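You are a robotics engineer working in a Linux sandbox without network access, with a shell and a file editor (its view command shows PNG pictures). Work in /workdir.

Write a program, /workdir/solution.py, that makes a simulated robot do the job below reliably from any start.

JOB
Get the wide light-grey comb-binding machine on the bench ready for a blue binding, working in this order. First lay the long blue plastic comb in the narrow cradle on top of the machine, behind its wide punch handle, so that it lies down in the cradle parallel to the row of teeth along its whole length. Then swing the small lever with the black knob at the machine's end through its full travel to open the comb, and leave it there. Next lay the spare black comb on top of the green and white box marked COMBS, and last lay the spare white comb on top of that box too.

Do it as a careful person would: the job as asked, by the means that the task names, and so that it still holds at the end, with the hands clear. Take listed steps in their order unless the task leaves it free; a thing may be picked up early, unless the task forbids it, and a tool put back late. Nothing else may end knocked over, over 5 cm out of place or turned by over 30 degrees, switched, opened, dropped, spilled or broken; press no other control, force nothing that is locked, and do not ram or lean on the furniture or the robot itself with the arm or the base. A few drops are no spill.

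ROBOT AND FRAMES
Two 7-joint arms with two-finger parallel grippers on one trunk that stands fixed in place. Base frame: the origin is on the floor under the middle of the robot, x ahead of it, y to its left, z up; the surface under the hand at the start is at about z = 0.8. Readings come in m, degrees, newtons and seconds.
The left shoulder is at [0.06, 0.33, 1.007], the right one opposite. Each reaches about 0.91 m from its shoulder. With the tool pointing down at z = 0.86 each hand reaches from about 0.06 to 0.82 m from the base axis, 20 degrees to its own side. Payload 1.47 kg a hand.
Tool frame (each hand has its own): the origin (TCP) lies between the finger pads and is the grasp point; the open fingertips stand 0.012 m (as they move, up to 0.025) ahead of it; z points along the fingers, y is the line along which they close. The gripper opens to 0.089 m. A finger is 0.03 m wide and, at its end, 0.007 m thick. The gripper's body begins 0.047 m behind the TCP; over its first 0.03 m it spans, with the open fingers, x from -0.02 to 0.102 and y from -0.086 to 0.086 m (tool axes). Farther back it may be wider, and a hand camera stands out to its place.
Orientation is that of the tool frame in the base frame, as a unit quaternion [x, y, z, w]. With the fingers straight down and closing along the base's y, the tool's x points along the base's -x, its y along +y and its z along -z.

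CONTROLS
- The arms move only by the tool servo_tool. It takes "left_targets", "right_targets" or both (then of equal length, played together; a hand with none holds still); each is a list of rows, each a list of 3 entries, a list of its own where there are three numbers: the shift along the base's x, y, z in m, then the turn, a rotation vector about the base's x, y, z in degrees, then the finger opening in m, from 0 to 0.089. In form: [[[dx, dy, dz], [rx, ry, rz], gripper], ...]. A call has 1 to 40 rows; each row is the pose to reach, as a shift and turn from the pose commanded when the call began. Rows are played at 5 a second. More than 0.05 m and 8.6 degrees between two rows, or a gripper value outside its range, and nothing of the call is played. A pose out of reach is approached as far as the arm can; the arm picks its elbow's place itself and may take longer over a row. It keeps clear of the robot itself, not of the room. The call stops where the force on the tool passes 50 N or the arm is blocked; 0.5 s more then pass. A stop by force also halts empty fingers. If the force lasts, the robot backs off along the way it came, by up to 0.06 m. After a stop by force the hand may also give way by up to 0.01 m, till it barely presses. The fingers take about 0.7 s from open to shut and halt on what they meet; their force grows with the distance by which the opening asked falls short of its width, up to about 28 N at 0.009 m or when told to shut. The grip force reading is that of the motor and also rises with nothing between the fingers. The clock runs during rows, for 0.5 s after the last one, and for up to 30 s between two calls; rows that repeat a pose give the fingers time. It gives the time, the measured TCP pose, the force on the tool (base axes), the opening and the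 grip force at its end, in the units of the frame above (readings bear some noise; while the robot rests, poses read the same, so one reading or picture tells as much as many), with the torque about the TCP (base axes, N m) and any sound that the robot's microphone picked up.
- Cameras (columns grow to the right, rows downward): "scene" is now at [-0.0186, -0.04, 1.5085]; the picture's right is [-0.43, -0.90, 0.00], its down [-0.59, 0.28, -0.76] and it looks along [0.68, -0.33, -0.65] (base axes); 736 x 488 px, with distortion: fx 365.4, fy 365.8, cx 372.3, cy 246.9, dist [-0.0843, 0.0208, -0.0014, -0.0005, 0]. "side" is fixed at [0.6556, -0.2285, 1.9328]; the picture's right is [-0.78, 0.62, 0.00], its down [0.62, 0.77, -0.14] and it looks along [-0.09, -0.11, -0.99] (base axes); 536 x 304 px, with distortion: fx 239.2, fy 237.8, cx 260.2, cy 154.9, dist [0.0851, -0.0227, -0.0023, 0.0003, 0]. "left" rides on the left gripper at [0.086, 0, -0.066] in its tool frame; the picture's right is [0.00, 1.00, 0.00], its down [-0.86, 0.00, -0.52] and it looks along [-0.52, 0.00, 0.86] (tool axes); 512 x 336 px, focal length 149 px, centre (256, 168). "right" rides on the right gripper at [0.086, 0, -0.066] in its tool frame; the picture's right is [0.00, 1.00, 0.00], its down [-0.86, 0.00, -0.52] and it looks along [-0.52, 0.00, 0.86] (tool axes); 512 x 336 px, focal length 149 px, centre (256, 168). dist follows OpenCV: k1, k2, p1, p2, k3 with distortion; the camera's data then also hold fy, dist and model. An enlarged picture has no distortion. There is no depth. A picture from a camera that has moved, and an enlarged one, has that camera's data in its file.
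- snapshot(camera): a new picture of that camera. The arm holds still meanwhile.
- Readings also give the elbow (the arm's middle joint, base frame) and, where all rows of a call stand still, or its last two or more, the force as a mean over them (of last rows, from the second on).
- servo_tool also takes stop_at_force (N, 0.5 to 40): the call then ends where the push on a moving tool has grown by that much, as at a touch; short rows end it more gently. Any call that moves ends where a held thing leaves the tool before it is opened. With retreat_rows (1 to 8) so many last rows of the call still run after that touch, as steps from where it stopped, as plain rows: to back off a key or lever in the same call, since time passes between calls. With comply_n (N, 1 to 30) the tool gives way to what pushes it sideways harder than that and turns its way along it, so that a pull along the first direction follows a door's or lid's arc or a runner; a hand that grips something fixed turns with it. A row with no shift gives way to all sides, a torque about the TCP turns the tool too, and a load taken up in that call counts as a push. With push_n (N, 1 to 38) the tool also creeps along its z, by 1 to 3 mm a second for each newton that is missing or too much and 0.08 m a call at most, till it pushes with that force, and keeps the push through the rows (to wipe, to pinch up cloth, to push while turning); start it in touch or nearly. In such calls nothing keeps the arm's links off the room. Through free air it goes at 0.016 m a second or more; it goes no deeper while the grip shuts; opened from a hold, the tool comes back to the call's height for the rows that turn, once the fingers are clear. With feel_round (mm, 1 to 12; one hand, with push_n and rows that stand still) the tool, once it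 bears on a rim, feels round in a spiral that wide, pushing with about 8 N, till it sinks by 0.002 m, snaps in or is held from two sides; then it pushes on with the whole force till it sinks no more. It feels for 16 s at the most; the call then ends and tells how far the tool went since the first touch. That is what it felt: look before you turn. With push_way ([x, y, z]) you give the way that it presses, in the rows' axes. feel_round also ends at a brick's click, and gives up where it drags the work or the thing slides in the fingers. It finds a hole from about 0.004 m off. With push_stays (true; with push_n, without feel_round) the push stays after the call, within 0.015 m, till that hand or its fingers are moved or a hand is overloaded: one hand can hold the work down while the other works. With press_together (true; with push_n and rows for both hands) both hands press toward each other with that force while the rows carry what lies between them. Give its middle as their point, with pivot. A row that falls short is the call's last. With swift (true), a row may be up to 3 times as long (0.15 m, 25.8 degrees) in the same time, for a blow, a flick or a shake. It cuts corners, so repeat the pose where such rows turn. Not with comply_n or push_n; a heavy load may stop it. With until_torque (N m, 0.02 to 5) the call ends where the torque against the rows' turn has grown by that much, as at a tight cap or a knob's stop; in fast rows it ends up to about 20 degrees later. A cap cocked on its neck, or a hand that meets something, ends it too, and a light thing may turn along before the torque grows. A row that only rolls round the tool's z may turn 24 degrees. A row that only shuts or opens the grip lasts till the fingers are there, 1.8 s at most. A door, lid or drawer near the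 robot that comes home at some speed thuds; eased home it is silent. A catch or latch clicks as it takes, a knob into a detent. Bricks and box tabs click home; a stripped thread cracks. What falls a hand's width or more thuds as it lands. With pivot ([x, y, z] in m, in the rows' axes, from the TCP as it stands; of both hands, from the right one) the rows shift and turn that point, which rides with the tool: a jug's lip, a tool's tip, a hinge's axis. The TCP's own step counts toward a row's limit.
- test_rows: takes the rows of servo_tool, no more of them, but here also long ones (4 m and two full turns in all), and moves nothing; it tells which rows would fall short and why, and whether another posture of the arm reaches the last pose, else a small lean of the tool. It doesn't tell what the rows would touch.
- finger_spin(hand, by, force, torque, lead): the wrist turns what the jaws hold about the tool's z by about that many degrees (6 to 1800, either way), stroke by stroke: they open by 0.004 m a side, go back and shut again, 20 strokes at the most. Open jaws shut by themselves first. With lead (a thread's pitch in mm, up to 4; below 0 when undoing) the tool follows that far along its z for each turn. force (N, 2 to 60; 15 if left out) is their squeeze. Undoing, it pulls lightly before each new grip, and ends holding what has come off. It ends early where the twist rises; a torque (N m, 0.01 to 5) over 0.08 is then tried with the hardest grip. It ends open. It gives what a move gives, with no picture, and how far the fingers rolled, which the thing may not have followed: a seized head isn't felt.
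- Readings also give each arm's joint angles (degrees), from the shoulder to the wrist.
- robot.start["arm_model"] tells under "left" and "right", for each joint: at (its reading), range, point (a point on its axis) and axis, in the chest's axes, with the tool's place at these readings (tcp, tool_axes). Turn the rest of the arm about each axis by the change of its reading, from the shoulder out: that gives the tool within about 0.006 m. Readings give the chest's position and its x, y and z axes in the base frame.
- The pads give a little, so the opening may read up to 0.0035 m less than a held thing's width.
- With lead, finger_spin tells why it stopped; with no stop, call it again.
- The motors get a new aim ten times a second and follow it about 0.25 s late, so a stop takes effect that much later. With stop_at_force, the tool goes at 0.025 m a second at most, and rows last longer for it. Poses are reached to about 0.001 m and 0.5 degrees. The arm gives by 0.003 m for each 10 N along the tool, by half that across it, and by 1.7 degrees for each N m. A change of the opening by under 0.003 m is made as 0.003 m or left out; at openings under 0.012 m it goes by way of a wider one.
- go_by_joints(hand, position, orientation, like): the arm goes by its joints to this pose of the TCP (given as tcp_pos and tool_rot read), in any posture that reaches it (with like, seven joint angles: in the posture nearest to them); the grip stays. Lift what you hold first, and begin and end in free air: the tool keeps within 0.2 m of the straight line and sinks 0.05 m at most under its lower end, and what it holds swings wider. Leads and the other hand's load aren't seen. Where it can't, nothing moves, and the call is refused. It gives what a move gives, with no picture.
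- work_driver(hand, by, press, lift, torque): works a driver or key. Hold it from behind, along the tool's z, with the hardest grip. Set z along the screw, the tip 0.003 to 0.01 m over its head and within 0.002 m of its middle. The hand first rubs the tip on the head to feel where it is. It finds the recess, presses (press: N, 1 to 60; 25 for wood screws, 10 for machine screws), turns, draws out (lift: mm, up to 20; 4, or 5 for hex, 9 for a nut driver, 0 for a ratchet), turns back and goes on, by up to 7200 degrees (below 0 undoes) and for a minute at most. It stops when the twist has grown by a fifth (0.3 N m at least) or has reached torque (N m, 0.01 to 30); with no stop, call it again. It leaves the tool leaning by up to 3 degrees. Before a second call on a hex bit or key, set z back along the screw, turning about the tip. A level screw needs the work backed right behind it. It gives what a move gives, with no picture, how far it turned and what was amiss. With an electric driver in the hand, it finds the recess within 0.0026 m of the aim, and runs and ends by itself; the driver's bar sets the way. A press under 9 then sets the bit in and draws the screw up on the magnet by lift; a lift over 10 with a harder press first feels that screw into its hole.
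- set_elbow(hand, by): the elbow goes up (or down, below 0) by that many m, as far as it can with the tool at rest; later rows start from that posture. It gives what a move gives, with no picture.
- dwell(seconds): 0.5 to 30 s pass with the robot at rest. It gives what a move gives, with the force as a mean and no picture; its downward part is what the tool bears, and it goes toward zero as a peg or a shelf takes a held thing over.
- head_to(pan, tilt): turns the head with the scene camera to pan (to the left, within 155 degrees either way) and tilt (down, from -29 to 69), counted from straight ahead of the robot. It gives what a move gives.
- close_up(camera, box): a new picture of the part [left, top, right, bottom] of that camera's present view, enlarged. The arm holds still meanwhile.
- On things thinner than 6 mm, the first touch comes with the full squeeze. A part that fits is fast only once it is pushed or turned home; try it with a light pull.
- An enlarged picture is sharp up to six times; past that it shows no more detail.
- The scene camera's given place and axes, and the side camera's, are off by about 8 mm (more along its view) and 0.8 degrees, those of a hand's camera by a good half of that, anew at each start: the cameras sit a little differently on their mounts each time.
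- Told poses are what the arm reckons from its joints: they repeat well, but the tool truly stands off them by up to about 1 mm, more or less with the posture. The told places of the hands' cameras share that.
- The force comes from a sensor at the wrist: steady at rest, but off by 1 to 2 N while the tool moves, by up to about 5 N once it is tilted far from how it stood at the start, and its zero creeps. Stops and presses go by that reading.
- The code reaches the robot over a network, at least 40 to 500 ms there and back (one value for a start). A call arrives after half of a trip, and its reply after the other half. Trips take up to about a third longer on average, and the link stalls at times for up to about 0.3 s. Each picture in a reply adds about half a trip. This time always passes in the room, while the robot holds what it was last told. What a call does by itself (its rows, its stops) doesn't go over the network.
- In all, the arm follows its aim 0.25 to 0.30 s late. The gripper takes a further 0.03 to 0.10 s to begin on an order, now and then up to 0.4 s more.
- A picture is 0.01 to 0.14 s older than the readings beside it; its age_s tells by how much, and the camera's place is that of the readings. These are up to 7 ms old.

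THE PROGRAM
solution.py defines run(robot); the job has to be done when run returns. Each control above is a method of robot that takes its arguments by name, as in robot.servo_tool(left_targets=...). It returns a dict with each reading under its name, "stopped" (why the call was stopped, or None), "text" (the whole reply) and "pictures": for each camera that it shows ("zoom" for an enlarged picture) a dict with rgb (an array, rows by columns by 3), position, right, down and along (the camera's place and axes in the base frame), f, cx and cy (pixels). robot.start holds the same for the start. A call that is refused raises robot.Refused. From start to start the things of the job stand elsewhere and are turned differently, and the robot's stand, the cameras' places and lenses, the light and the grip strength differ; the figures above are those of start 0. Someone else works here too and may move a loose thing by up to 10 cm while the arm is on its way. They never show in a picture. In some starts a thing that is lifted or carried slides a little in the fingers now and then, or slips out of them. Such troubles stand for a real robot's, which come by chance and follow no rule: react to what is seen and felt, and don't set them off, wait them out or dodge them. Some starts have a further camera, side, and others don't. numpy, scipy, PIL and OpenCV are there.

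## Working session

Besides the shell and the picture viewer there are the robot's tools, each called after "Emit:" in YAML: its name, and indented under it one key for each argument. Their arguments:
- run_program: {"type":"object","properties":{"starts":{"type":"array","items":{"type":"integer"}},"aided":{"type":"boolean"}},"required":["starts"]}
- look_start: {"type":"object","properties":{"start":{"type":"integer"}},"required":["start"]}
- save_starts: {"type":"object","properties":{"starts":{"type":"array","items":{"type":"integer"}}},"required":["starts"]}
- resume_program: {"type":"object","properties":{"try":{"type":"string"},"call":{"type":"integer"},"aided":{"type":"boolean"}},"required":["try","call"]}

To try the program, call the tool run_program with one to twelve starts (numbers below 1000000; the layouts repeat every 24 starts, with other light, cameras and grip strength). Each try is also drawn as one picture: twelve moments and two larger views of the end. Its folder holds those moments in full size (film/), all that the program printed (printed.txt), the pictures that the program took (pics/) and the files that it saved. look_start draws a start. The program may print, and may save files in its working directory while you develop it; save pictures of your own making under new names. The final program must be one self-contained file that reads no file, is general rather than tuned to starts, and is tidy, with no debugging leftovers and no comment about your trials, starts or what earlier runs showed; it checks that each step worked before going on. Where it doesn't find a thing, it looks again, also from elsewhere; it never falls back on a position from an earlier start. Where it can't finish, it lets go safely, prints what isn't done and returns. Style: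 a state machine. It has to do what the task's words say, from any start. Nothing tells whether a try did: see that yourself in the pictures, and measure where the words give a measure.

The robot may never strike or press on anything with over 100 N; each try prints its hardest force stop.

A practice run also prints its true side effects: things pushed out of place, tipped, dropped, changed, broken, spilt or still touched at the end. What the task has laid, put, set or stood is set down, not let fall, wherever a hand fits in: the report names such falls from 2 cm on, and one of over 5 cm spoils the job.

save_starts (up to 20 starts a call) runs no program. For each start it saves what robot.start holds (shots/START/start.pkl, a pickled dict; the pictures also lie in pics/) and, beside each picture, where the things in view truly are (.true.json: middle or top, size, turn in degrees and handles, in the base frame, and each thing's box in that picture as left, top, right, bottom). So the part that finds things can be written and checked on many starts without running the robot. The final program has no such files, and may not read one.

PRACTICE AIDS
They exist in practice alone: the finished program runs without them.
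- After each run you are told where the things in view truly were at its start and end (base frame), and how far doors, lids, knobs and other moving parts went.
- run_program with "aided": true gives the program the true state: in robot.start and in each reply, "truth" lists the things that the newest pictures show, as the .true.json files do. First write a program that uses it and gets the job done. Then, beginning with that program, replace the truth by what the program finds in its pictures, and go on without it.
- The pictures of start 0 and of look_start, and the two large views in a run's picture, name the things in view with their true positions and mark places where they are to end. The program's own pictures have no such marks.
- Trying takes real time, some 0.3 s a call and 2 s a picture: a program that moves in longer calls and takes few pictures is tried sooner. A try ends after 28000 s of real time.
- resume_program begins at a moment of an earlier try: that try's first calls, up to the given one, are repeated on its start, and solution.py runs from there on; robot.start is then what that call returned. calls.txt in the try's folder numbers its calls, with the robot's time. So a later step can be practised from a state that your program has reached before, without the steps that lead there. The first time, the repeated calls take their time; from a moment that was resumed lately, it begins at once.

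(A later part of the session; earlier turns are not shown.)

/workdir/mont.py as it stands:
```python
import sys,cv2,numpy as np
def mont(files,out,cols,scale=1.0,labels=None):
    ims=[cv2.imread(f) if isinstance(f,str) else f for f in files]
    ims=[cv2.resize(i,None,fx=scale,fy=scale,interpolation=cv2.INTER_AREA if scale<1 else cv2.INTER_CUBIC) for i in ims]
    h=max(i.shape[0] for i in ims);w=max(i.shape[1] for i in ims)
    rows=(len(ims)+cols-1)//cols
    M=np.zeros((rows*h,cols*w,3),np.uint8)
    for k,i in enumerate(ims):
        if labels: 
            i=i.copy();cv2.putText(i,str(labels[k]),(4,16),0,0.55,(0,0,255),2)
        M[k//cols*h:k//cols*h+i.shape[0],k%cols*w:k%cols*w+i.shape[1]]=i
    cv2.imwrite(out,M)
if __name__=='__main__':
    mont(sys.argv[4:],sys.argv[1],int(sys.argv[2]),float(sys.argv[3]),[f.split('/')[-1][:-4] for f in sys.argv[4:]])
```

View /workdir/v/a.png

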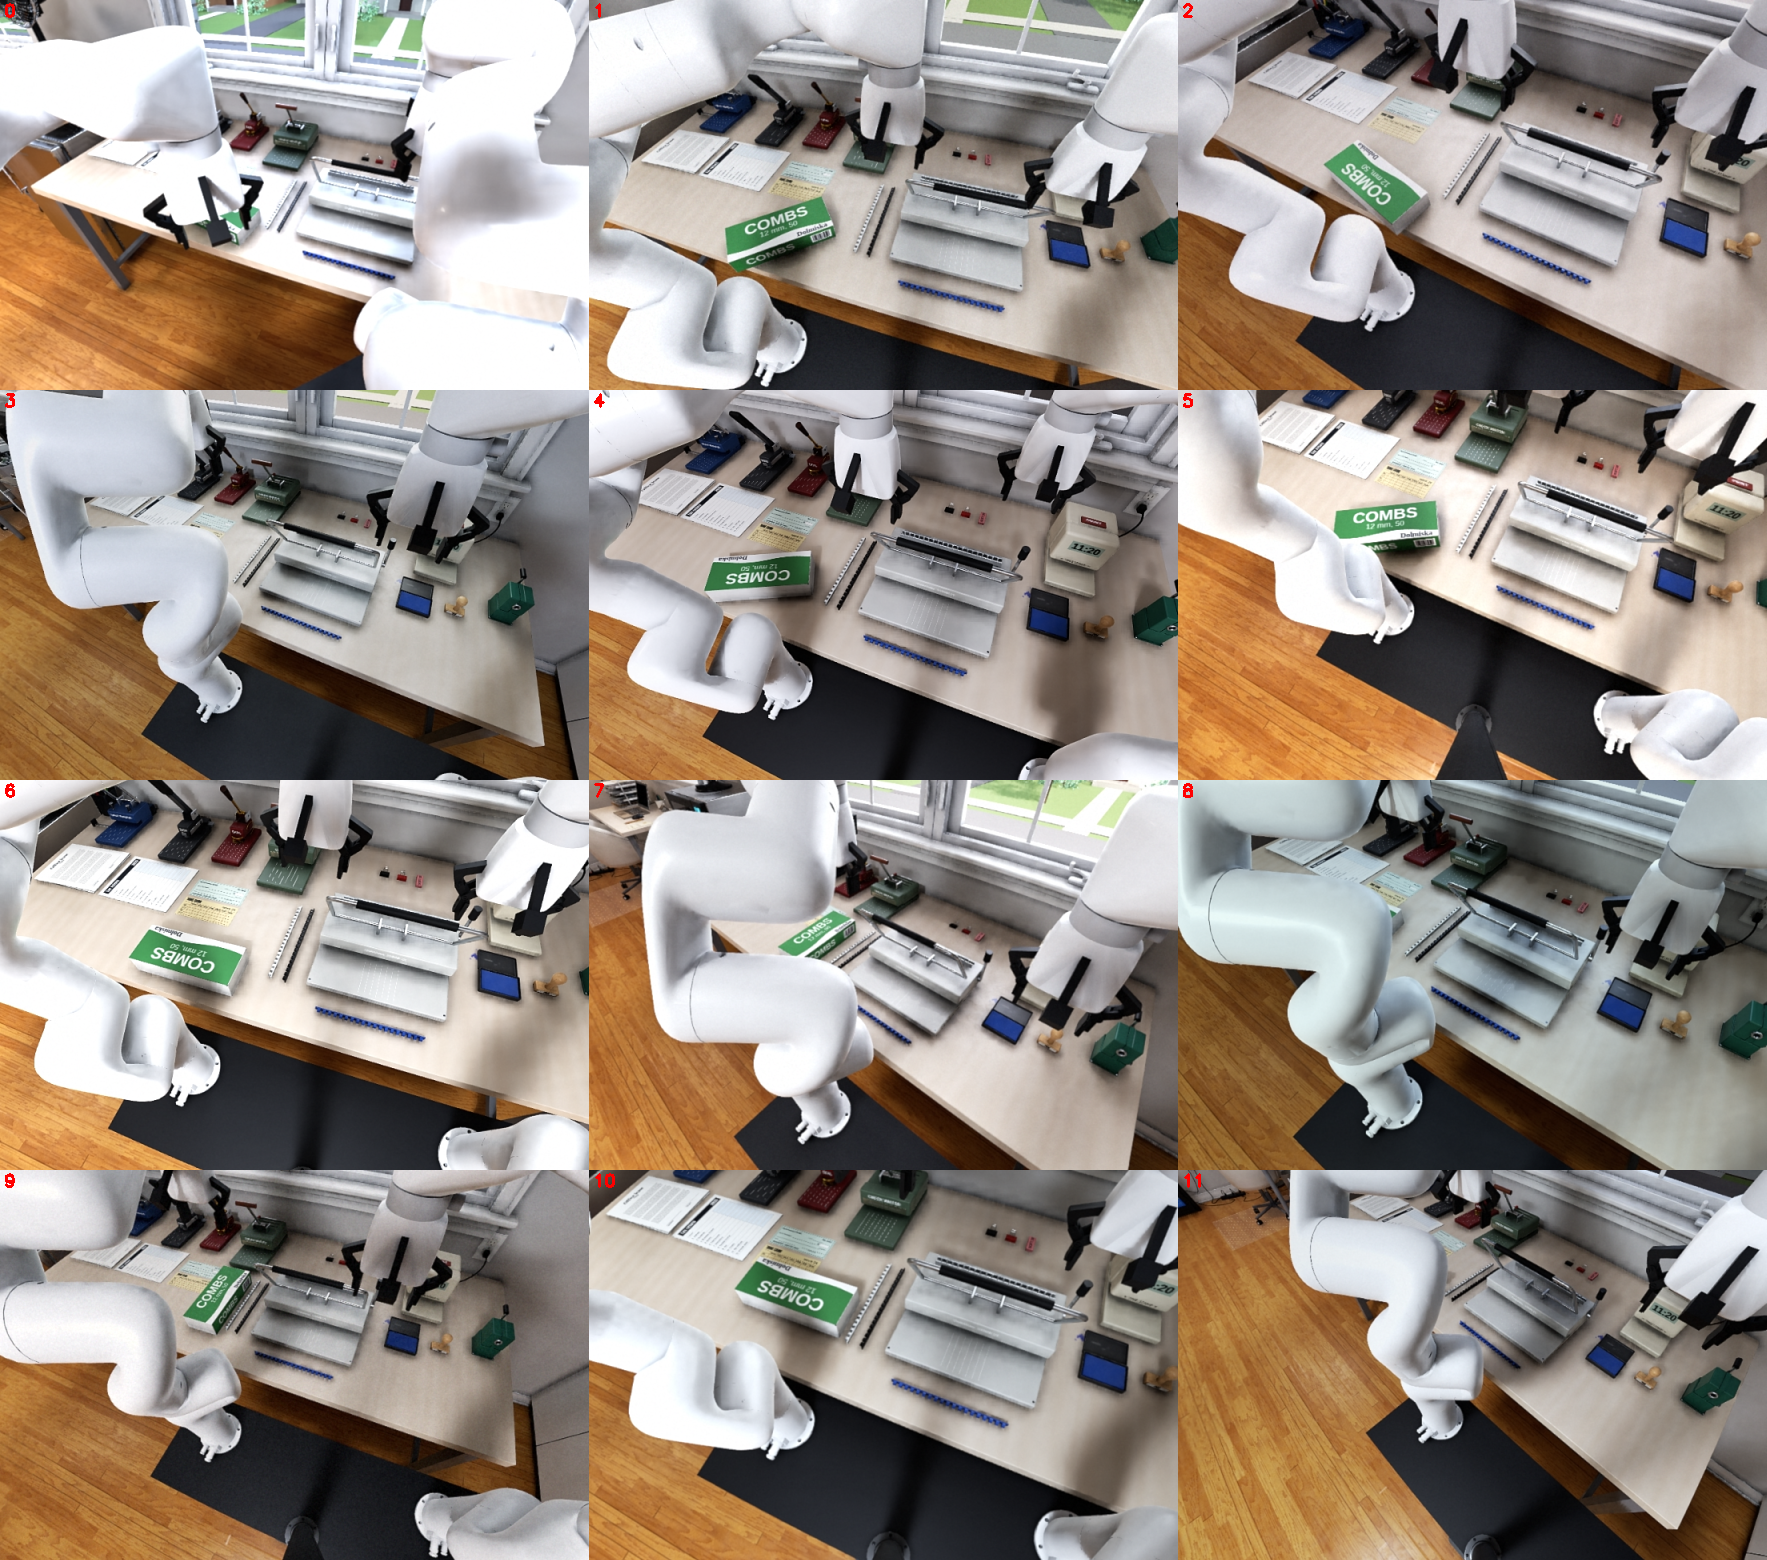

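View /workdir/v/b.png

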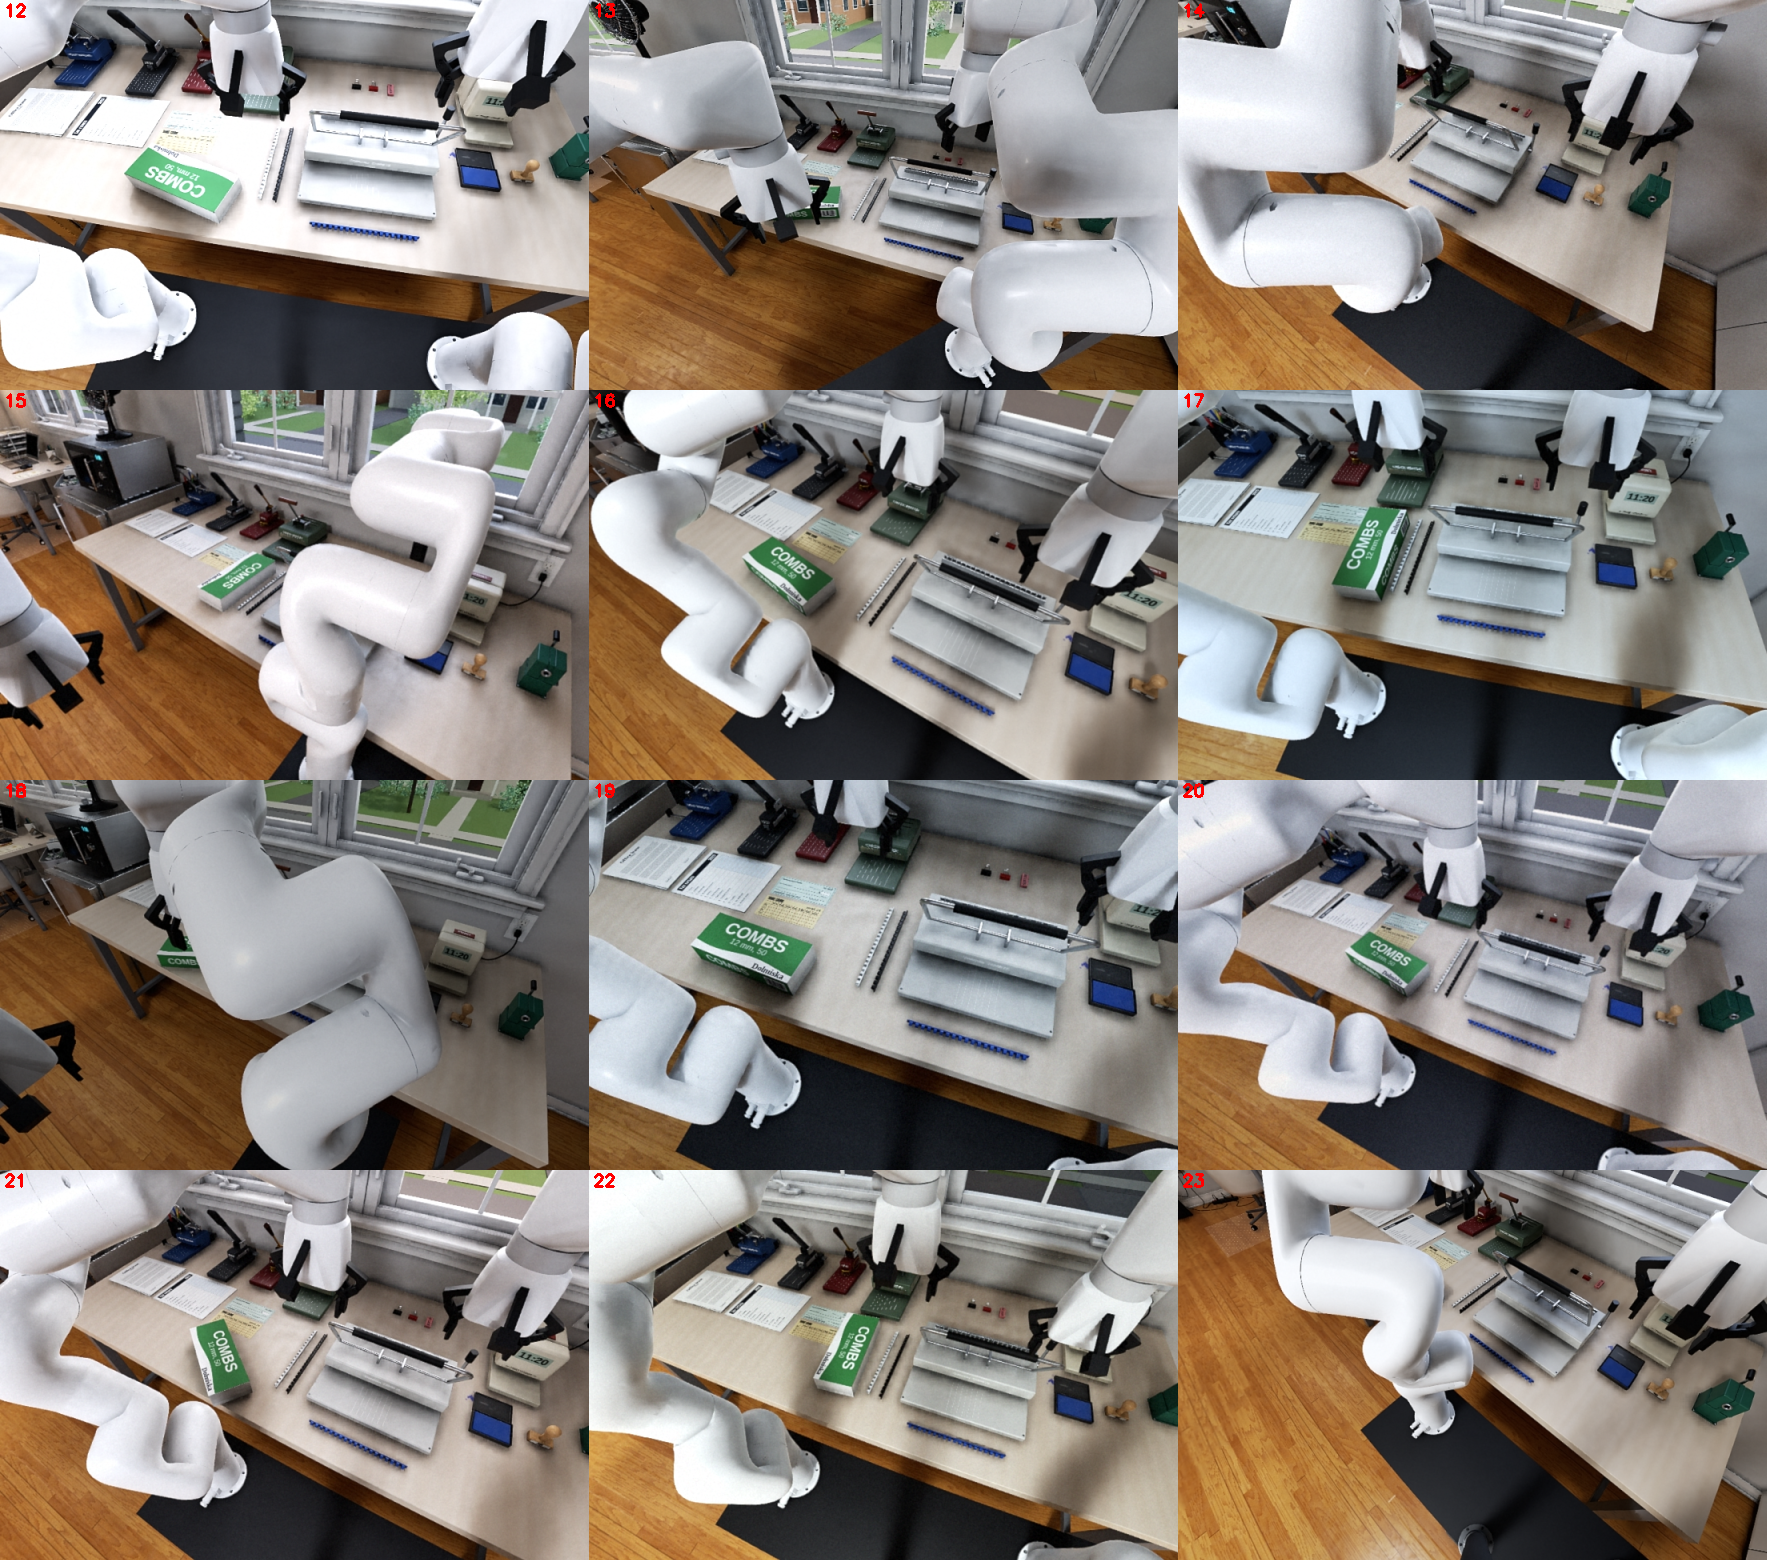

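```bash
cd /workdir; cat > tab.py <<'E'
import json,pickle,glob,numpy as np
for s in range(24):
    d=pickle.load(open(f'shots/{s}/start.pkl','rb'))
    th={}
    for f in glob.glob(f'shots/{s}/pics/*.true.json'):
        for t in json.load(open(f))['things']:
            th[(t['name'],tuple(t.get('centre',t.get('top'))))]=t
    cr=[t for t in th.values() if t['name']=='comb cradle']
    bx=[t for t in th.values() if t['name']=='comb box']
    if not cr: print(s,'no cradle',list(th)); continue
    c=np.array(cr[0]['top']);a=np.radians(cr[0]['yaw']+90)
    R=np.array([[np.cos(a),np.sin(a)],[-np.sin(a),np.cos(a)]])
    f=lambda p:np.round(R@(np.array(p[:2])-c[:2]),3).tolist()
    print(s,'side' in d['pictures'],'cradle',c[:2],round(np.degrees(a)),'box',[(b['centre'][:2],f(b['centre']),round((b['yaw']-np.degrees(a))%180)) for b in bx],[f(t['centre']) for t in th.values() if t['name']=='binding comb'],'L',np.round(d['left_tcp_pos'],2),'R',np.round(d['right_tcp_pos'],2))
    if s in (15,18,1,0,7): print('      ',d['left_joint angles'],d['right_joint angles'],d['left_tool_rot'],d['right_tool_rot'])
E
python3 tab.py; python3 - <<'E'
import pickle
for s in range(24):
    d=pickle.load(open(f'shots/{s}/start.pkl','rb'))
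    print(s,[(c,p['rgb'].shape[:2],p['f']) for c,p in d['pictures'].items()], d['pictures']['scene']['position'], d['left_joint angles'],d['right_joint angles'])
E
```

```text
0 True cradle [ 0.601 -0.601] -45 box [([0.731, -0.077], [-0.279, 0.462], 81)] [[-0.32, 0.0], [-0.13, 0.24], [-0.13, 0.28]] L [ 0.32 -0.05  1.17] R [ 0.28 -0.44  1.19]
       [49.9, -0.7, 5.9, 84.7, 0.1, 95.8, -124.1] [-61.4, -41.2, 18.1, 111.6, 12.3, 107.8, 136.1] [-0.001, 1.0, -0.002, 0.001] [-0.001, 1.0, 0.0, -0.002]
1 True cradle [ 0.6  -0.05] 0 box [([0.32, 0.451], [-0.28, 0.501], 131)] [[-0.32, 0.0], [-0.13, 0.24], [-0.13, 0.28]] L [0.37 0.13 1.16] R [ 0.35 -0.17  1.14]
       [69.4, -22.0, -27.3, 104.3, -10.0, 95.5, -137.2] [68.9, -31.6, -27.4, 113.9, -14.0, 94.5, -136.1] [0.001, 1.0, 0.002, -0.001] [0.0, 1.0, 0.0, 0.0]
2 True cradle [0.6  0.05] 0 box [([0.276, 0.505], [-0.324, 0.455], 77)] [[-0.32, 0.0], [-0.13, 0.24], [-0.13, 0.28]] L [0.33 0.22 1.19] R [ 0.38 -0.11  1.17]
3 True cradle [0.65 0.2 ] 0 box [([0.361, 0.645], [-0.289, 0.445], 44)] [[-0.32, 0.0], [-0.13, 0.24], [-0.13, 0.28]] L [0.39 0.47 1.23] R [ 0.32 -0.01  1.22]
4 True cradle [0.55 0.05] 0 box [([0.289, 0.535], [-0.261, 0.485], 117)] [[-0.32, 0.0], [-0.13, 0.24], [-0.13, 0.28]] L [0.34 0.2  1.15] R [ 0.49 -0.08  1.14]
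5 True cradle [ 0.55 -0.05] 0 box [([0.26, 0.438], [-0.29, 0.488], 121)] [[-0.32, 0.0], [-0.13, 0.24], [-0.13, 0.28]] L [0.37 0.12 1.2 ] R [ 0.37 -0.13  1.18]
6 True cradle [ 0.6  -0.05] 0 box [([0.308, 0.449], [-0.292, 0.499], 91)] [[-0.32, 0.0], [-0.13, 0.24], [-0.13, 0.28]] L [0.37 0.13 1.16] R [ 0.36 -0.16  1.15]
7 True cradle [0.65 0.4 ] 0 box [([0.465, 0.793], [-0.185, 0.393], 3)] [[-0.32, 0.0], [-0.13, 0.24], [-0.13, 0.28]] L [0.33 0.48 1.22] R [0.32 0.02 1.17]
       [-66.1, -27.0, 22.7, 96.9, 10.6, 107.9, 137.5] [47.6, -4.2, 5.7, 87.8, 0.4, 96.4, -126.6] [0.001, 1.0, 0.001, 0.001] [0.0, 1.0, 0.0, 0.0]
8 True cradle [0.65 0.3 ] 0 box [([0.414, 0.82], [-0.236, 0.52], 97)] [[-0.32, 0.0], [-0.13, 0.24], [-0.13, 0.28]] L [0.4  0.5  1.18] R [0.39 0.02 1.13]
9 True cradle [0.65 0.2 ] 0 box [([0.496, 0.563], [-0.154, 0.363], 1)] [[-0.32, 0.0], [-0.13, 0.24], [-0.13, 0.28]] L [0.4  0.43 1.2 ] R [0.32 0.01 1.18]
10 True cradle [0.55 0.  ] 0 box [([0.347, 0.447], [-0.203, 0.447], 91)] [[-0.32, 0.0], [-0.13, 0.24], [-0.13, 0.28]] L [0.33 0.21 1.22] R [ 0.37 -0.13  1.15]
11 True cradle [0.65 0.4 ] 0 box [([0.354, 0.861], [-0.296, 0.461], 99)] [[-0.32, 0.0], [-0.13, 0.24], [-0.13, 0.28]] L [0.4  0.53 1.16] R [0.32 0.03 1.22]
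12 True cradle [ 0.65 -0.1 ] 0 box [([0.392, 0.39], [-0.258, 0.49], 75)] [[-0.32, 0.0], [-0.13, 0.24], [-0.13, 0.28]] L [0.36 0.14 1.14] R [ 0.34 -0.19  1.22]
13 True cradle [ 0.601 -0.601] -45 box [([0.756, -0.068], [-0.267, 0.486], 111)] [[-0.32, 0.0], [-0.13, 0.24], [-0.13, 0.28]] L [ 0.32 -0.02  1.17] R [ 0.34 -0.41  1.23]
14 True cradle [0.65 0.4 ] 0 box [([0.379, 0.938], [-0.271, 0.538], 62)] [[-0.32, 0.0], [-0.13, 0.24], [-0.13, 0.28]] L [0.32 0.38 1.22] R [0.32 0.02 1.22]
15 True cradle [ 0.3  -0.85] 270 box [([0.672, -0.691], [-0.159, 0.372], 0)] [[-0.32, -0.0], [-0.13, 0.24], [-0.13, 0.28]] L [ 0.39 -0.06  1.11] R [ 0.07 -0.73  1.16]
       [46.2, 7.4, 4.7, 85.1, -0.5, 87.5, -129.2] [-85.6, -12.5, -2.7, 98.7, -0.5, 93.7, 91.8] [0.0, 1.0, -0.001, 0.0] [0.0, 1.0, 0.0, 0.0]
16 True cradle [0.55 0.05] 0 box [([0.294, 0.592], [-0.256, 0.542], 82)] [[-0.32, 0.0], [-0.13, 0.24], [-0.13, 0.28]] L [0.39 0.25 1.17] R [ 0.32 -0.04  1.17]
17 True cradle [0.6  0.05] 0 box [([0.442, 0.414], [-0.158, 0.364], 2)] [[-0.32, 0.0], [-0.13, 0.24], [-0.13, 0.28]] L [0.4  0.24 1.16] R [ 0.38 -0.07  1.18]
18 True cradle [ 0.25 -0.9 ] 270 box [([0.713, -0.629], [-0.271, 0.463], 117)] [[-0.32, -0.0], [-0.13, 0.24], [-0.13, 0.28]] L [ 0.32 -0.04  1.14] R [ 0.33 -0.37  1.21]
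       [50.3, -3.6, 4.5, 92.2, 0.3, 91.6, -125.3] [-54.3, -36.7, 24.2, 103.4, 15.1, 110.2, 150.7] [0.001, 1.0, 0.002, -0.001] [0.0, 1.0, 0.0, 0.0]
19 True cradle [ 0.6  -0.05] 0 box [([0.33, 0.507], [-0.27, 0.557], 86)] [[-0.32, 0.0], [-0.13, 0.24], [-0.13, 0.28]] L [0.4  0.23 1.16] R [ 0.35 -0.18  1.17]
20 True cradle [0.6  0.05] 0 box [([0.366, 0.535], [-0.234, 0.485], 80)] [[-0.32, 0.0], [-0.13, 0.24], [-0.13, 0.28]] L [0.33 0.22 1.17] R [ 0.38 -0.09  1.17]
21 True cradle [0.6  0.05] 0 box [([0.326, 0.532], [-0.274, 0.482], 53)] [[-0.32, 0.0], [-0.13, 0.24], [-0.13, 0.28]] L [0.33 0.21 1.17] R [ 0.39 -0.07  1.16]
22 True cradle [ 0.6  -0.05] 0 box [([0.448, 0.339], [-0.152, 0.389], 6)] [[-0.32, 0.0], [-0.13, 0.24], [-0.13, 0.28]] L [0.36 0.14 1.19] R [ 0.36 -0.16  1.14]
23 True cradle [0.65 0.3 ] 0 box [([0.344, 0.774], [-0.306, 0.474], 83)] [[-0.32, 0.0], [-0.13, 0.24], [-0.13, 0.28]] L [0.36 0.51 1.2 ] R [0.32 0.   1.21]
0 [('scene', (488, 736), 365.4), ('right', (336, 512), 148.9), ('left', (336, 512), 148.9), ('side', (304, 536), 239.2)] [-0.0186 -0.04    1.5085] [49.9, -0.7, 5.9, 84.7, 0.1, 95.8, -124.1] [-61.4, -41.2, 18.1, 111.6, 12.3, 107.8, 136.1]
1 [('scene', (488, 736), 337.5), ('right', (336, 512), 148.9), ('left', (336, 512), 148.9), ('side', (304, 536), 405.2)] [-0.0214  0.0249  1.495 ] [69.4, -22.0, -27.3, 104.3, -10.0, 95.5, -137.2] [68.9, -31.6, -27.4, 113.9, -14.0, 94.5, -136.1]
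2 [('scene', (488, 736), 387.7), ('right', (336, 512), 148.9), ('left', (336, 512), 148.9), ('side', (304, 536), 405.2)] [-0.0337  0.0346  1.4853] [66.3, -36.2, -24.5, 108.1, -14.7, 105.2, -137.8] [50.6, -14.8, -12.4, 98.8, -3.2, 95.7, -141.8]
3 [('scene', (488, 736), 316.9), ('right', (336, 512), 148.9), ('left', (336, 512), 148.9), ('side', (304, 536), 251.3)] [-0.0278  0.0335  1.491 ] [-81.2, -22.2, 39.9, 87.8, 14.7, 109.0, 141.4] [41.4, -4.9, 9.0, 79.9, 0.8, 104.9, -129.5]
4 [('scene', (488, 736), 359.2), ('right', (336, 512), 148.9), ('left', (336, 512), 148.9), ('side', (304, 536), 366.5)] [-0.0303  0.0277  1.4856] [75.0, -37.9, -30.1, 114.4, -18.4, 99.3, -132.7] [10.3, 5.8, 21.9, 81.2, -2.1, 93.5, -148.1]
5 [('scene', (488, 736), 336.0), ('right', (336, 512), 148.9), ('left', (336, 512), 148.9), ('side', (304, 536), 327.3)] [-0.0449  0.0266  1.4728] [49.6, -14.0, -12.2, 93.2, -3.1, 100.5, -142.8] [58.7, -18.1, -19.5, 98.8, -6.0, 98.2, -140.8]
6 [('scene', (488, 736), 371.9), ('right', (336, 512), 148.9), ('left', (336, 512), 148.9), ('side', (304, 536), 320.0)] [-0.0321  0.0221  1.4818] [67.8, -21.3, -26.2, 102.7, -9.3, 96.5, -137.9] [69.3, -29.1, -27.5, 110.7, -13.0, 95.4, -136.4]
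7 [('scene', (488, 736), 349.9), ('right', (336, 512), 148.9), ('left', (336, 512), 148.9), ('side', (304, 536), 230.9)] [-0.0343  0.055   1.4991] [-66.1, -27.0, 22.7, 96.9, 10.6, 107.9, 137.5] [47.6, -4.2, 5.7, 87.8, 0.4, 96.4, -126.6]
8 [('scene', (488, 736), 395.8), ('right', (336, 512), 148.9), ('left', (336, 512), 148.9), ('side', (304, 536), 373.0)] [-0.0332  0.0465  1.4931] [-63.2, -16.8, 29.0, 95.8, 8.1, 98.9, 146.0] [42.6, 1.9, 3.8, 87.1, -0.1, 91.0, -133.6]
9 [('scene', (488, 736), 307.3), ('right', (336, 512), 148.9), ('left', (336, 512), 148.9), ('side', (304, 536), 291.2)] [-0.0344  0.0271  1.4814] [-48.5, -19.6, 23.1, 95.6, 7.7, 102.5, 155.1] [47.3, -5.8, 4.5, 87.3, 0.4, 98.4, -128.1]
10 [('scene', (488, 736), 405.4), ('right', (336, 512), 148.9), ('left', (336, 512), 148.9), ('side', (304, 536), 236.7)] [-0.0406  0.0261  1.4758] [57.7, -29.6, -20.0, 100.2, -10.2, 107.7, -142.9] [60.4, -21.2, -21.1, 105.9, -7.5, 94.0, -139.8]
11 [('scene', (488, 736), 315.3), ('right', (336, 512), 148.9), ('left', (336, 512), 148.9), ('side', (304, 536), 326.8)] [-0.0493  0.0537  1.4838] [-42.7, -14.3, 9.4, 100.2, 2.3, 93.9, 146.5] [48.3, 1.2, 6.0, 72.4, -0.2, 106.3, -125.8]
12 [('scene', (488, 736), 381.4), ('right', (336, 512), 148.9), ('left', (336, 512), 148.9), ('side', (304, 536), 238.1)] [-0.0273  0.0132  1.4845] [49.8, -22.7, -13.8, 110.5, -5.3, 91.5, -143.1] [70.4, -27.8, -27.1, 97.0, -12.9, 107.7, -137.9]
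13 [('scene', (488, 736), 314.7), ('right', (336, 512), 148.9), ('left', (336, 512), 148.9), ('side', (304, 536), 320.3)] [-0.0217 -0.0416  1.5045] [48.1, -5.1, 4.7, 88.4, 0.4, 96.7, -127.2] [-56.3, -31.0, 22.4, 97.0, 12.0, 111.4, 147.4]
14 [('scene', (488, 736), 311.7), ('right', (336, 512), 148.9), ('left', (336, 512), 148.9), ('side', (304, 536), 405.2)] [-0.0346  0.0402  1.4875] [-56.2, -38.2, 22.2, 103.6, 14.6, 111.8, 147.1] [50.1, -0.6, 3.1, 74.5, 0.0, 106.0, -126.7]
15 [('scene', (488, 736), 384.3), ('right', (336, 512), 148.9), ('left', (336, 512), 148.9), ('side', (304, 536), 340.9)] [-0.0471 -0.0768  1.5125] [46.2, 7.4, 4.7, 85.1, -0.5, 87.5, -129.2] [-85.6, -12.5, -2.7, 98.7, -0.5, 93.7, 91.8]
16 [('scene', (488, 736), 355.0), ('right', (336, 512), 148.9), ('left', (336, 512), 148.9), ('side', (304, 536), 317.9)] [-0.0331  0.0415  1.4898] [82.9, -37.5, -41.7, 104.3, -24.7, 104.2, -138.7] [40.9, -14.8, 5.8, 98.9, 1.5, 95.8, -133.3]
17 [('scene', (488, 736), 373.8), ('right', (336, 512), 148.9), ('left', (336, 512), 148.9), ('side', (304, 536), 263.6)] [-0.0273  0.0155  1.4849] [83.7, -35.9, -42.8, 104.3, -24.0, 102.4, -138.4] [34.2, -9.0, 3.5, 92.1, 0.6, 96.9, -142.3]
18 [('scene', (488, 736), 356.6), ('right', (336, 512), 148.9), ('left', (336, 512), 148.9), ('side', (304, 536), 217.2)] [-0.056  -0.0774  1.5039] [50.3, -3.6, 4.5, 92.2, 0.3, 91.6, -125.3] [-54.3, -36.7, 24.2, 103.4, 15.1, 110.2, 150.7]
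19 [('scene', (488, 736), 408.4), ('right', (336, 512), 148.9), ('left', (336, 512), 148.9), ('side', (304, 536), 405.2)] [-0.0313  0.0234  1.4831] [84.7, -34.5, -44.1, 104.8, -23.6, 100.5, -138.5] [69.8, -30.0, -27.3, 106.9, -13.5, 99.9, -136.7]
20 [('scene', (488, 736), 305.9), ('right', (336, 512), 148.9), ('left', (336, 512), 148.9), ('side', (304, 536), 353.7)] [-0.0282  0.0309  1.4893] [58.5, -35.6, -20.8, 111.8, -12.2, 101.8, -141.2] [44.4, -11.9, -6.5, 95.8, -1.4, 95.9, -142.0]
21 [('scene', (488, 736), 338.2), ('right', (336, 512), 148.9), ('left', (336, 512), 148.9), ('side', (304, 536), 368.3)] [-0.0304  0.0395  1.4915] [56.6, -33.8, -19.8, 110.4, -11.0, 101.7, -142.3] [34.4, -9.2, 3.7, 94.5, 0.6, 94.6, -141.9]
22 [('scene', (488, 736), 324.2), ('right', (336, 512), 148.9), ('left', (336, 512), 148.9), ('side', (304, 536), 238.5)] [-0.0276  0.028   1.4887] [45.9, -18.5, -10.7, 97.5, -3.4, 100.7, -144.9] [61.7, -27.0, -22.7, 112.2, -10.1, 92.8, -139.3]
23 [('scene', (488, 736), 306.1), ('right', (336, 512), 148.9), ('left', (336, 512), 148.9), ('side', (304, 536), 275.0)] [-0.0483  0.0498  1.4819] [-54.8, -19.7, 17.8, 96.8, 6.0, 102.0, 143.3] [42.5, -3.7, 9.0, 79.9, 0.5, 103.9, -128.4]
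```

```bash
cd /workdir; cat > base.py <<'E'
import numpy as np, cv2, pickle
from scipy.spatial.transform import Rotation as Rot
def down(yaw):
    return Rot.from_euler('z',yaw,degrees=True)*Rot.from_quat([0,1,0,0])
class A:
    def __init__(s,robot):
        s.r=robot; s.last=robot.start; s.grip={h:min(0.089,robot.start[h+'_grip_width']) for h in('left','right')}; s.shots=[]
    def pose(s,h): return np.array(s.last[h+'_tcp_pos']),Rot.from_quat(s.last[h+'_tool_rot'])
    def move(s,h,p=None,R=None,g=None,step=0.04,astep=8,**kw):
        p0,R0=s.pose(h)
        p=p0 if p is None else np.array(p,float); R=R0 if R is None else R
        if g is not None: s.grip[h]=g
        rv=np.degrees((R*R0.inv()).as_rotvec()); d=p-p0
        n=int(max(2,np.ceil(np.linalg.norm(d)/step),np.ceil(np.linalg.norm(rv)/astep)))
        rows=[[(d*k/n).tolist(),(rv*k/n).tolist(),s.grip[h]] for k in range(1,n+1)]
        s.last=s.r.servo_tool(**{h+'_targets':rows},**kw)
        p1,R1=s.pose(h)
        print('move',h,np.round(p,4),'err',np.round(p1-p,4),round(np.degrees((R*R1.inv()).magnitude()),2),s.last['stopped'],s.last[h+'_contact_force'],s.last[h+'_grip_width'],s.last[h+'_joint angles'],list(s.last.get('pictures',{})))
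        return s.last
    def snap(s,c,tag=''):
        r=s.r.snapshot(camera=c); s.shots.append((tag,c,r)); return r
    def zoom(s,c,box,tag=''):
        r=s.r.close_up(camera=c,box=box); s.shots.append((tag,c,r)); return r
    def save(s): pickle.dump(s.shots,open('shots.pkl','wb'))
def proj(pic,P):
    d=np.array(P)-pic['position']; z=d@pic['along']
    return np.stack([pic['cx']+pic['f']*(d@pic['right'])/z,pic['cy']+pic['f']*(d@pic['down'])/z],-1)
E
cat base.py > solution.py; cat >> solution.py <<'E'
def run(robot):
    a=A(robot)
    print(robot.start['truth'])
    a.move('left',[0.3,0.4,1.2])
    a.move('right',[0.6,-0.05,1.13],down(0))
    r=a.snap('right'); print(r['text']); print(r.keys())
    pic=r['pictures']['right']
    def z(P,w):
        u,v=proj(pic,P); h=w*336/512
        r=a.zoom('right',[int(u-w/2),int(v-h/2),int(u+w/2),int(v+h/2)]); 
        print(r['text'],{k:(v if k!='rgb' else v.shape) for k,v in r['pictures']['zoom'].items()})
    z([0.6,-0.05,0.875],256)
    z([0.6,-0.2,0.875],100)
    z([0.6,0.08,0.875],100)
    a.move('right',[0.62,-0.05,1.0],down(-90))
    r=a.snap('right'); pic=r['pictures']['right']
    z([0.6,-0.05,0.875],150)
    a.snap('scene')
    a.zoom('scene',[380,190,600,340])
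    a.save()
E
```

```text
(no output)
```

Emit:
run_program:
  starts: [1]
  aided: true

```text
start 1: the program ran to its end; ended at 10 s after 11 calls; force stops 0; side effects: none; picture: runs/004_start1/film.png
truly, at the start (base frame, m): binding comb middle [0.28, -0.05, 0.806], turned 90.0 degrees; comb cradle top [0.6, -0.05, 0.875], turned -90.0 degrees; comb opening lever middle [0.59, -0.238, 0.928], turned to 0.0 degrees (shut 0.0, open 70.0); binding comb middle [0.47, 0.19, 0.806], turned 0.0 degrees; comb box middle [0.32, 0.451, 0.83], turned -49.0 degrees; binding comb middle [0.47, 0.23, 0.806], turned 0.0 degrees; comb binder lever middle [0.441, -0.05, 1.011], turned to -0.0 degrees (shut 0.0, open 55.0); comb binder middle [0.485, -0.05, 0.846], turned -90.0 degrees; ink pad middle [0.536, -0.37, 0.808], turned -90.0 degrees
truly, at the end (base frame, m): binding comb middle [0.28, -0.05, 0.806], turned 90.0 degrees; comb cradle top [0.6, -0.05, 0.875], turned -90.0 degrees; comb opening lever middle [0.59, -0.238, 0.928], turned to 0.0 degrees (shut 0.0, open 70.0); binding comb middle [0.47, 0.19, 0.806], turned 0.0 degrees; comb box middle [0.32, 0.451, 0.83], turned -49.0 degrees; binding comb middle [0.47, 0.23, 0.806], turned 0.0 degrees; comb binder lever middle [0.441, -0.05, 1.011], turned to -0.0 degrees (shut 0.0, open 55.0); comb binder middle [0.485, -0.05, 0.846], turned -90.0 degrees; eraser middle [0.85, -0.12, 0.805], turned 0.0 degrees; binder clip middle [0.861, -0.06, 0.806], turned 0.0 degrees; binder clip middle [0.861, 0.0, 0.806], turned 0.0 degrees; ink pad middle [0.536, -0.37, 0.808], turned -90.0 degrees; time stamp print bar middle [0.786, -0.42, 0.952], slid to -0.0 (shut 0.0, open 0.002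); check writer lever middle [0.791, 0.32, 0.973], turned to -0.0 degrees (shut 0.0, open 55.0); time stamp machine middle [0.751, -0.42, 0.875], turned -90.0 degrees
truly, parts that move: comb opening lever turns from 0 (shut) to 70 (open) degrees: 0 at the start, 0 to 0 on the way, 0 at the end; comb binder lever turns from 0 (shut) to 55 (open) degrees: -0 at the start, -0 to -0 on the way, -0 at the end; check writer lever turns from 0 (shut) to 55 (open) degrees: -0 at the start, -0 to -0 on the way, -0 at the end; time stamp print bar slides from 0 (shut) to 2 (open) mm: -0 at the start, -0 to -0 on the way, -0 at the end
12]}, {'name': 'comb box', 'centre': [0.32, 0.451, 0.83], 'size': [0.29, 0.12, 0.06], 'yaw': -49.0, 'tilt': 0, 'foot_top_z': [0.8, 0.86]}, {'name': 'binding comb', 'centre': [0.47, 0.23, 0.806], 'size': [0.276, 0.012, 0.012], 'yaw': 0.0, 'tilt': 0, 'foot_top_z': [0.8, 0.812]}, {'name': 'comb binder lever', 'centre': [0.441, -0.05, 1.011], 'handles': [[0.408, -0.05, 1.058]], 'moves': 'turns', 'axis': [0.0, -1.0, 0.0], 'pivot': [0.525, -0.05, 0.891], 'now': -0.0, 'shut_open': [0.0, 55.0]}, {'name': 'comb binder', 'centre': [0.485, -0.05, 0.846], 'size': [0.36, 0.29, 0.092], 'yaw': -90.0, 'tilt': 0, 'foot_top_z': [0.8, 0.892]}, {'name': 'ink pad', 'centre': [0.536, -0.37, 0.808], 'size': [0.11, 0.144, 0.016], 'yaw': -90.0, 'tilt': 0, 'foot_top_z': [0.8, 0.816]}]
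move left [0.3 0.4 1.2] err [ 0.0002  0.0007 -0.0002] 0.26 None [0.0, -0.1, -0.2] 0.0887 [58.1, -52.2, -29.8, 107.0, -26.5, 118.5, -154.7] []
move right [ 0.6  -0.05  1.13] err [-0.0003  0.      0.0012] 0.16 None [0.1, -0.3, -0.1] 0.0887 [36.4, 45.7, -35.9, 24.9, 27.1, 112.8, -159.2] []
taken
dict_keys(['stopped', 'text', 'taken', 'truth', 'pictures'])
2.00 times; it has an f, cx and cy of its own {'position': array([ 0.5131, -0.0505,  1.1973]), 'right': array([-0.0014,  1.    ,  0.001 ]), 'down': array([8.557e-01, 7.000e-04, 5.174e-01]), 'along': array([ 0.5174,  0.0016, -0.8557]), 'f': 297.7, 'cx': 256.0, 'cy': 254.0, 'age_s': 0.113, 'rgb': (336, 512, 3)}
5.12 times; it has an f, cx and cy of its own {'position': array([ 0.5131, -0.0505,  1.1973]), 'right': array([-0.0014,  1.    ,  0.001 ]), 'down': array([8.559e-01, 7.000e-04, 5.171e-01]), 'along': array([ 0.5171,  0.0016, -0.8559]), 'f': 762.1, 'cx': 614.4, 'cy': 390.7, 'age_s': 0.106, 'rgb': (336, 512, 3)}
5.12 times; it has an f, cx and cy of its own {'position': array([ 0.5131, -0.0505,  1.1972]), 'right': array([-0.0013,  1.    ,  0.001 ]), 'down': array([8.56e-01, 6.00e-04, 5.17e-01]), 'along': array([ 0.517 ,  0.0016, -0.856 ]), 'f': 762.1, 'cx': -51.2, 'cy': 390.7, 'age_s': 0.108, 'rgb': (336, 512, 3)}
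move right [ 0.62 -0.05  1.  ] err [ 0.0002  0.     -0.001 ] 0.28 None [0.1, -0.3, 0.4] 0.0887 [58.0, 42.4, -54.2, 66.2, 33.5, 86.6, -80.1] []
3.41 times; it has an f, cx and cy of its own {'position': array([0.6203, 0.0359, 1.0657]), 'right': array([ 1.    ,  0.0025, -0.0036]), 'down': array([ 0.004 , -0.8583,  0.5131]), 'along': array([-0.0018, -0.5131, -0.8583]), 'f': 508.1, 'cx': 307.2, 'cy': 229.4, 'age_s': 0.126, 'rgb': (336, 512, 3)}
```

```bash
cd /workdir; ls runs/004_start1 runs/004_start1/*/; cat runs/004_start1/calls.txt | cut -c1-200; python3 mont.py v/a.png 3 1.2 $(ls runs/004_start1/pics/*.png | grep -v /000_)
```

```text
runs/004_start1:
calls.txt
film
film.png
pics
printed.txt
shots.pkl
solution.py

runs/004_start1/film/:
00_0s.png
01_0s.png
02_5s.png
03_5s.png
04_5s.png
05_5s.png
06_10s.png
07_10s.png
08_10s.png
09_10s.png
10_10s.png
11_10s.png

runs/004_start1/pics/:
000_left.json
000_left.png
000_right.json
000_right.png
000_scene.json
000_scene.png
000_side.json
000_side.png
004_right.json
004_right.png
005_zoom.json
005_zoom.png
006_zoom.json
006_zoom.png
007_zoom.json
007_zoom.png
009_right.json
009_right.png
010_zoom.json
010_zoom.png
011_scene.json
011_scene.png
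012_zoom.json
012_zoom.png
1 2.1 s servo_tool
2 5.1 s servo_tool
3 5.2 s snapshot
4 5.4 s close_up
5 5.5 s close_up
6 5.8 s close_up
7 9.7 s servo_tool
8 9.8 s snapshot
9 10.0 s close_up
10 10.1 s snapshot
11 10.3 s close_up
```

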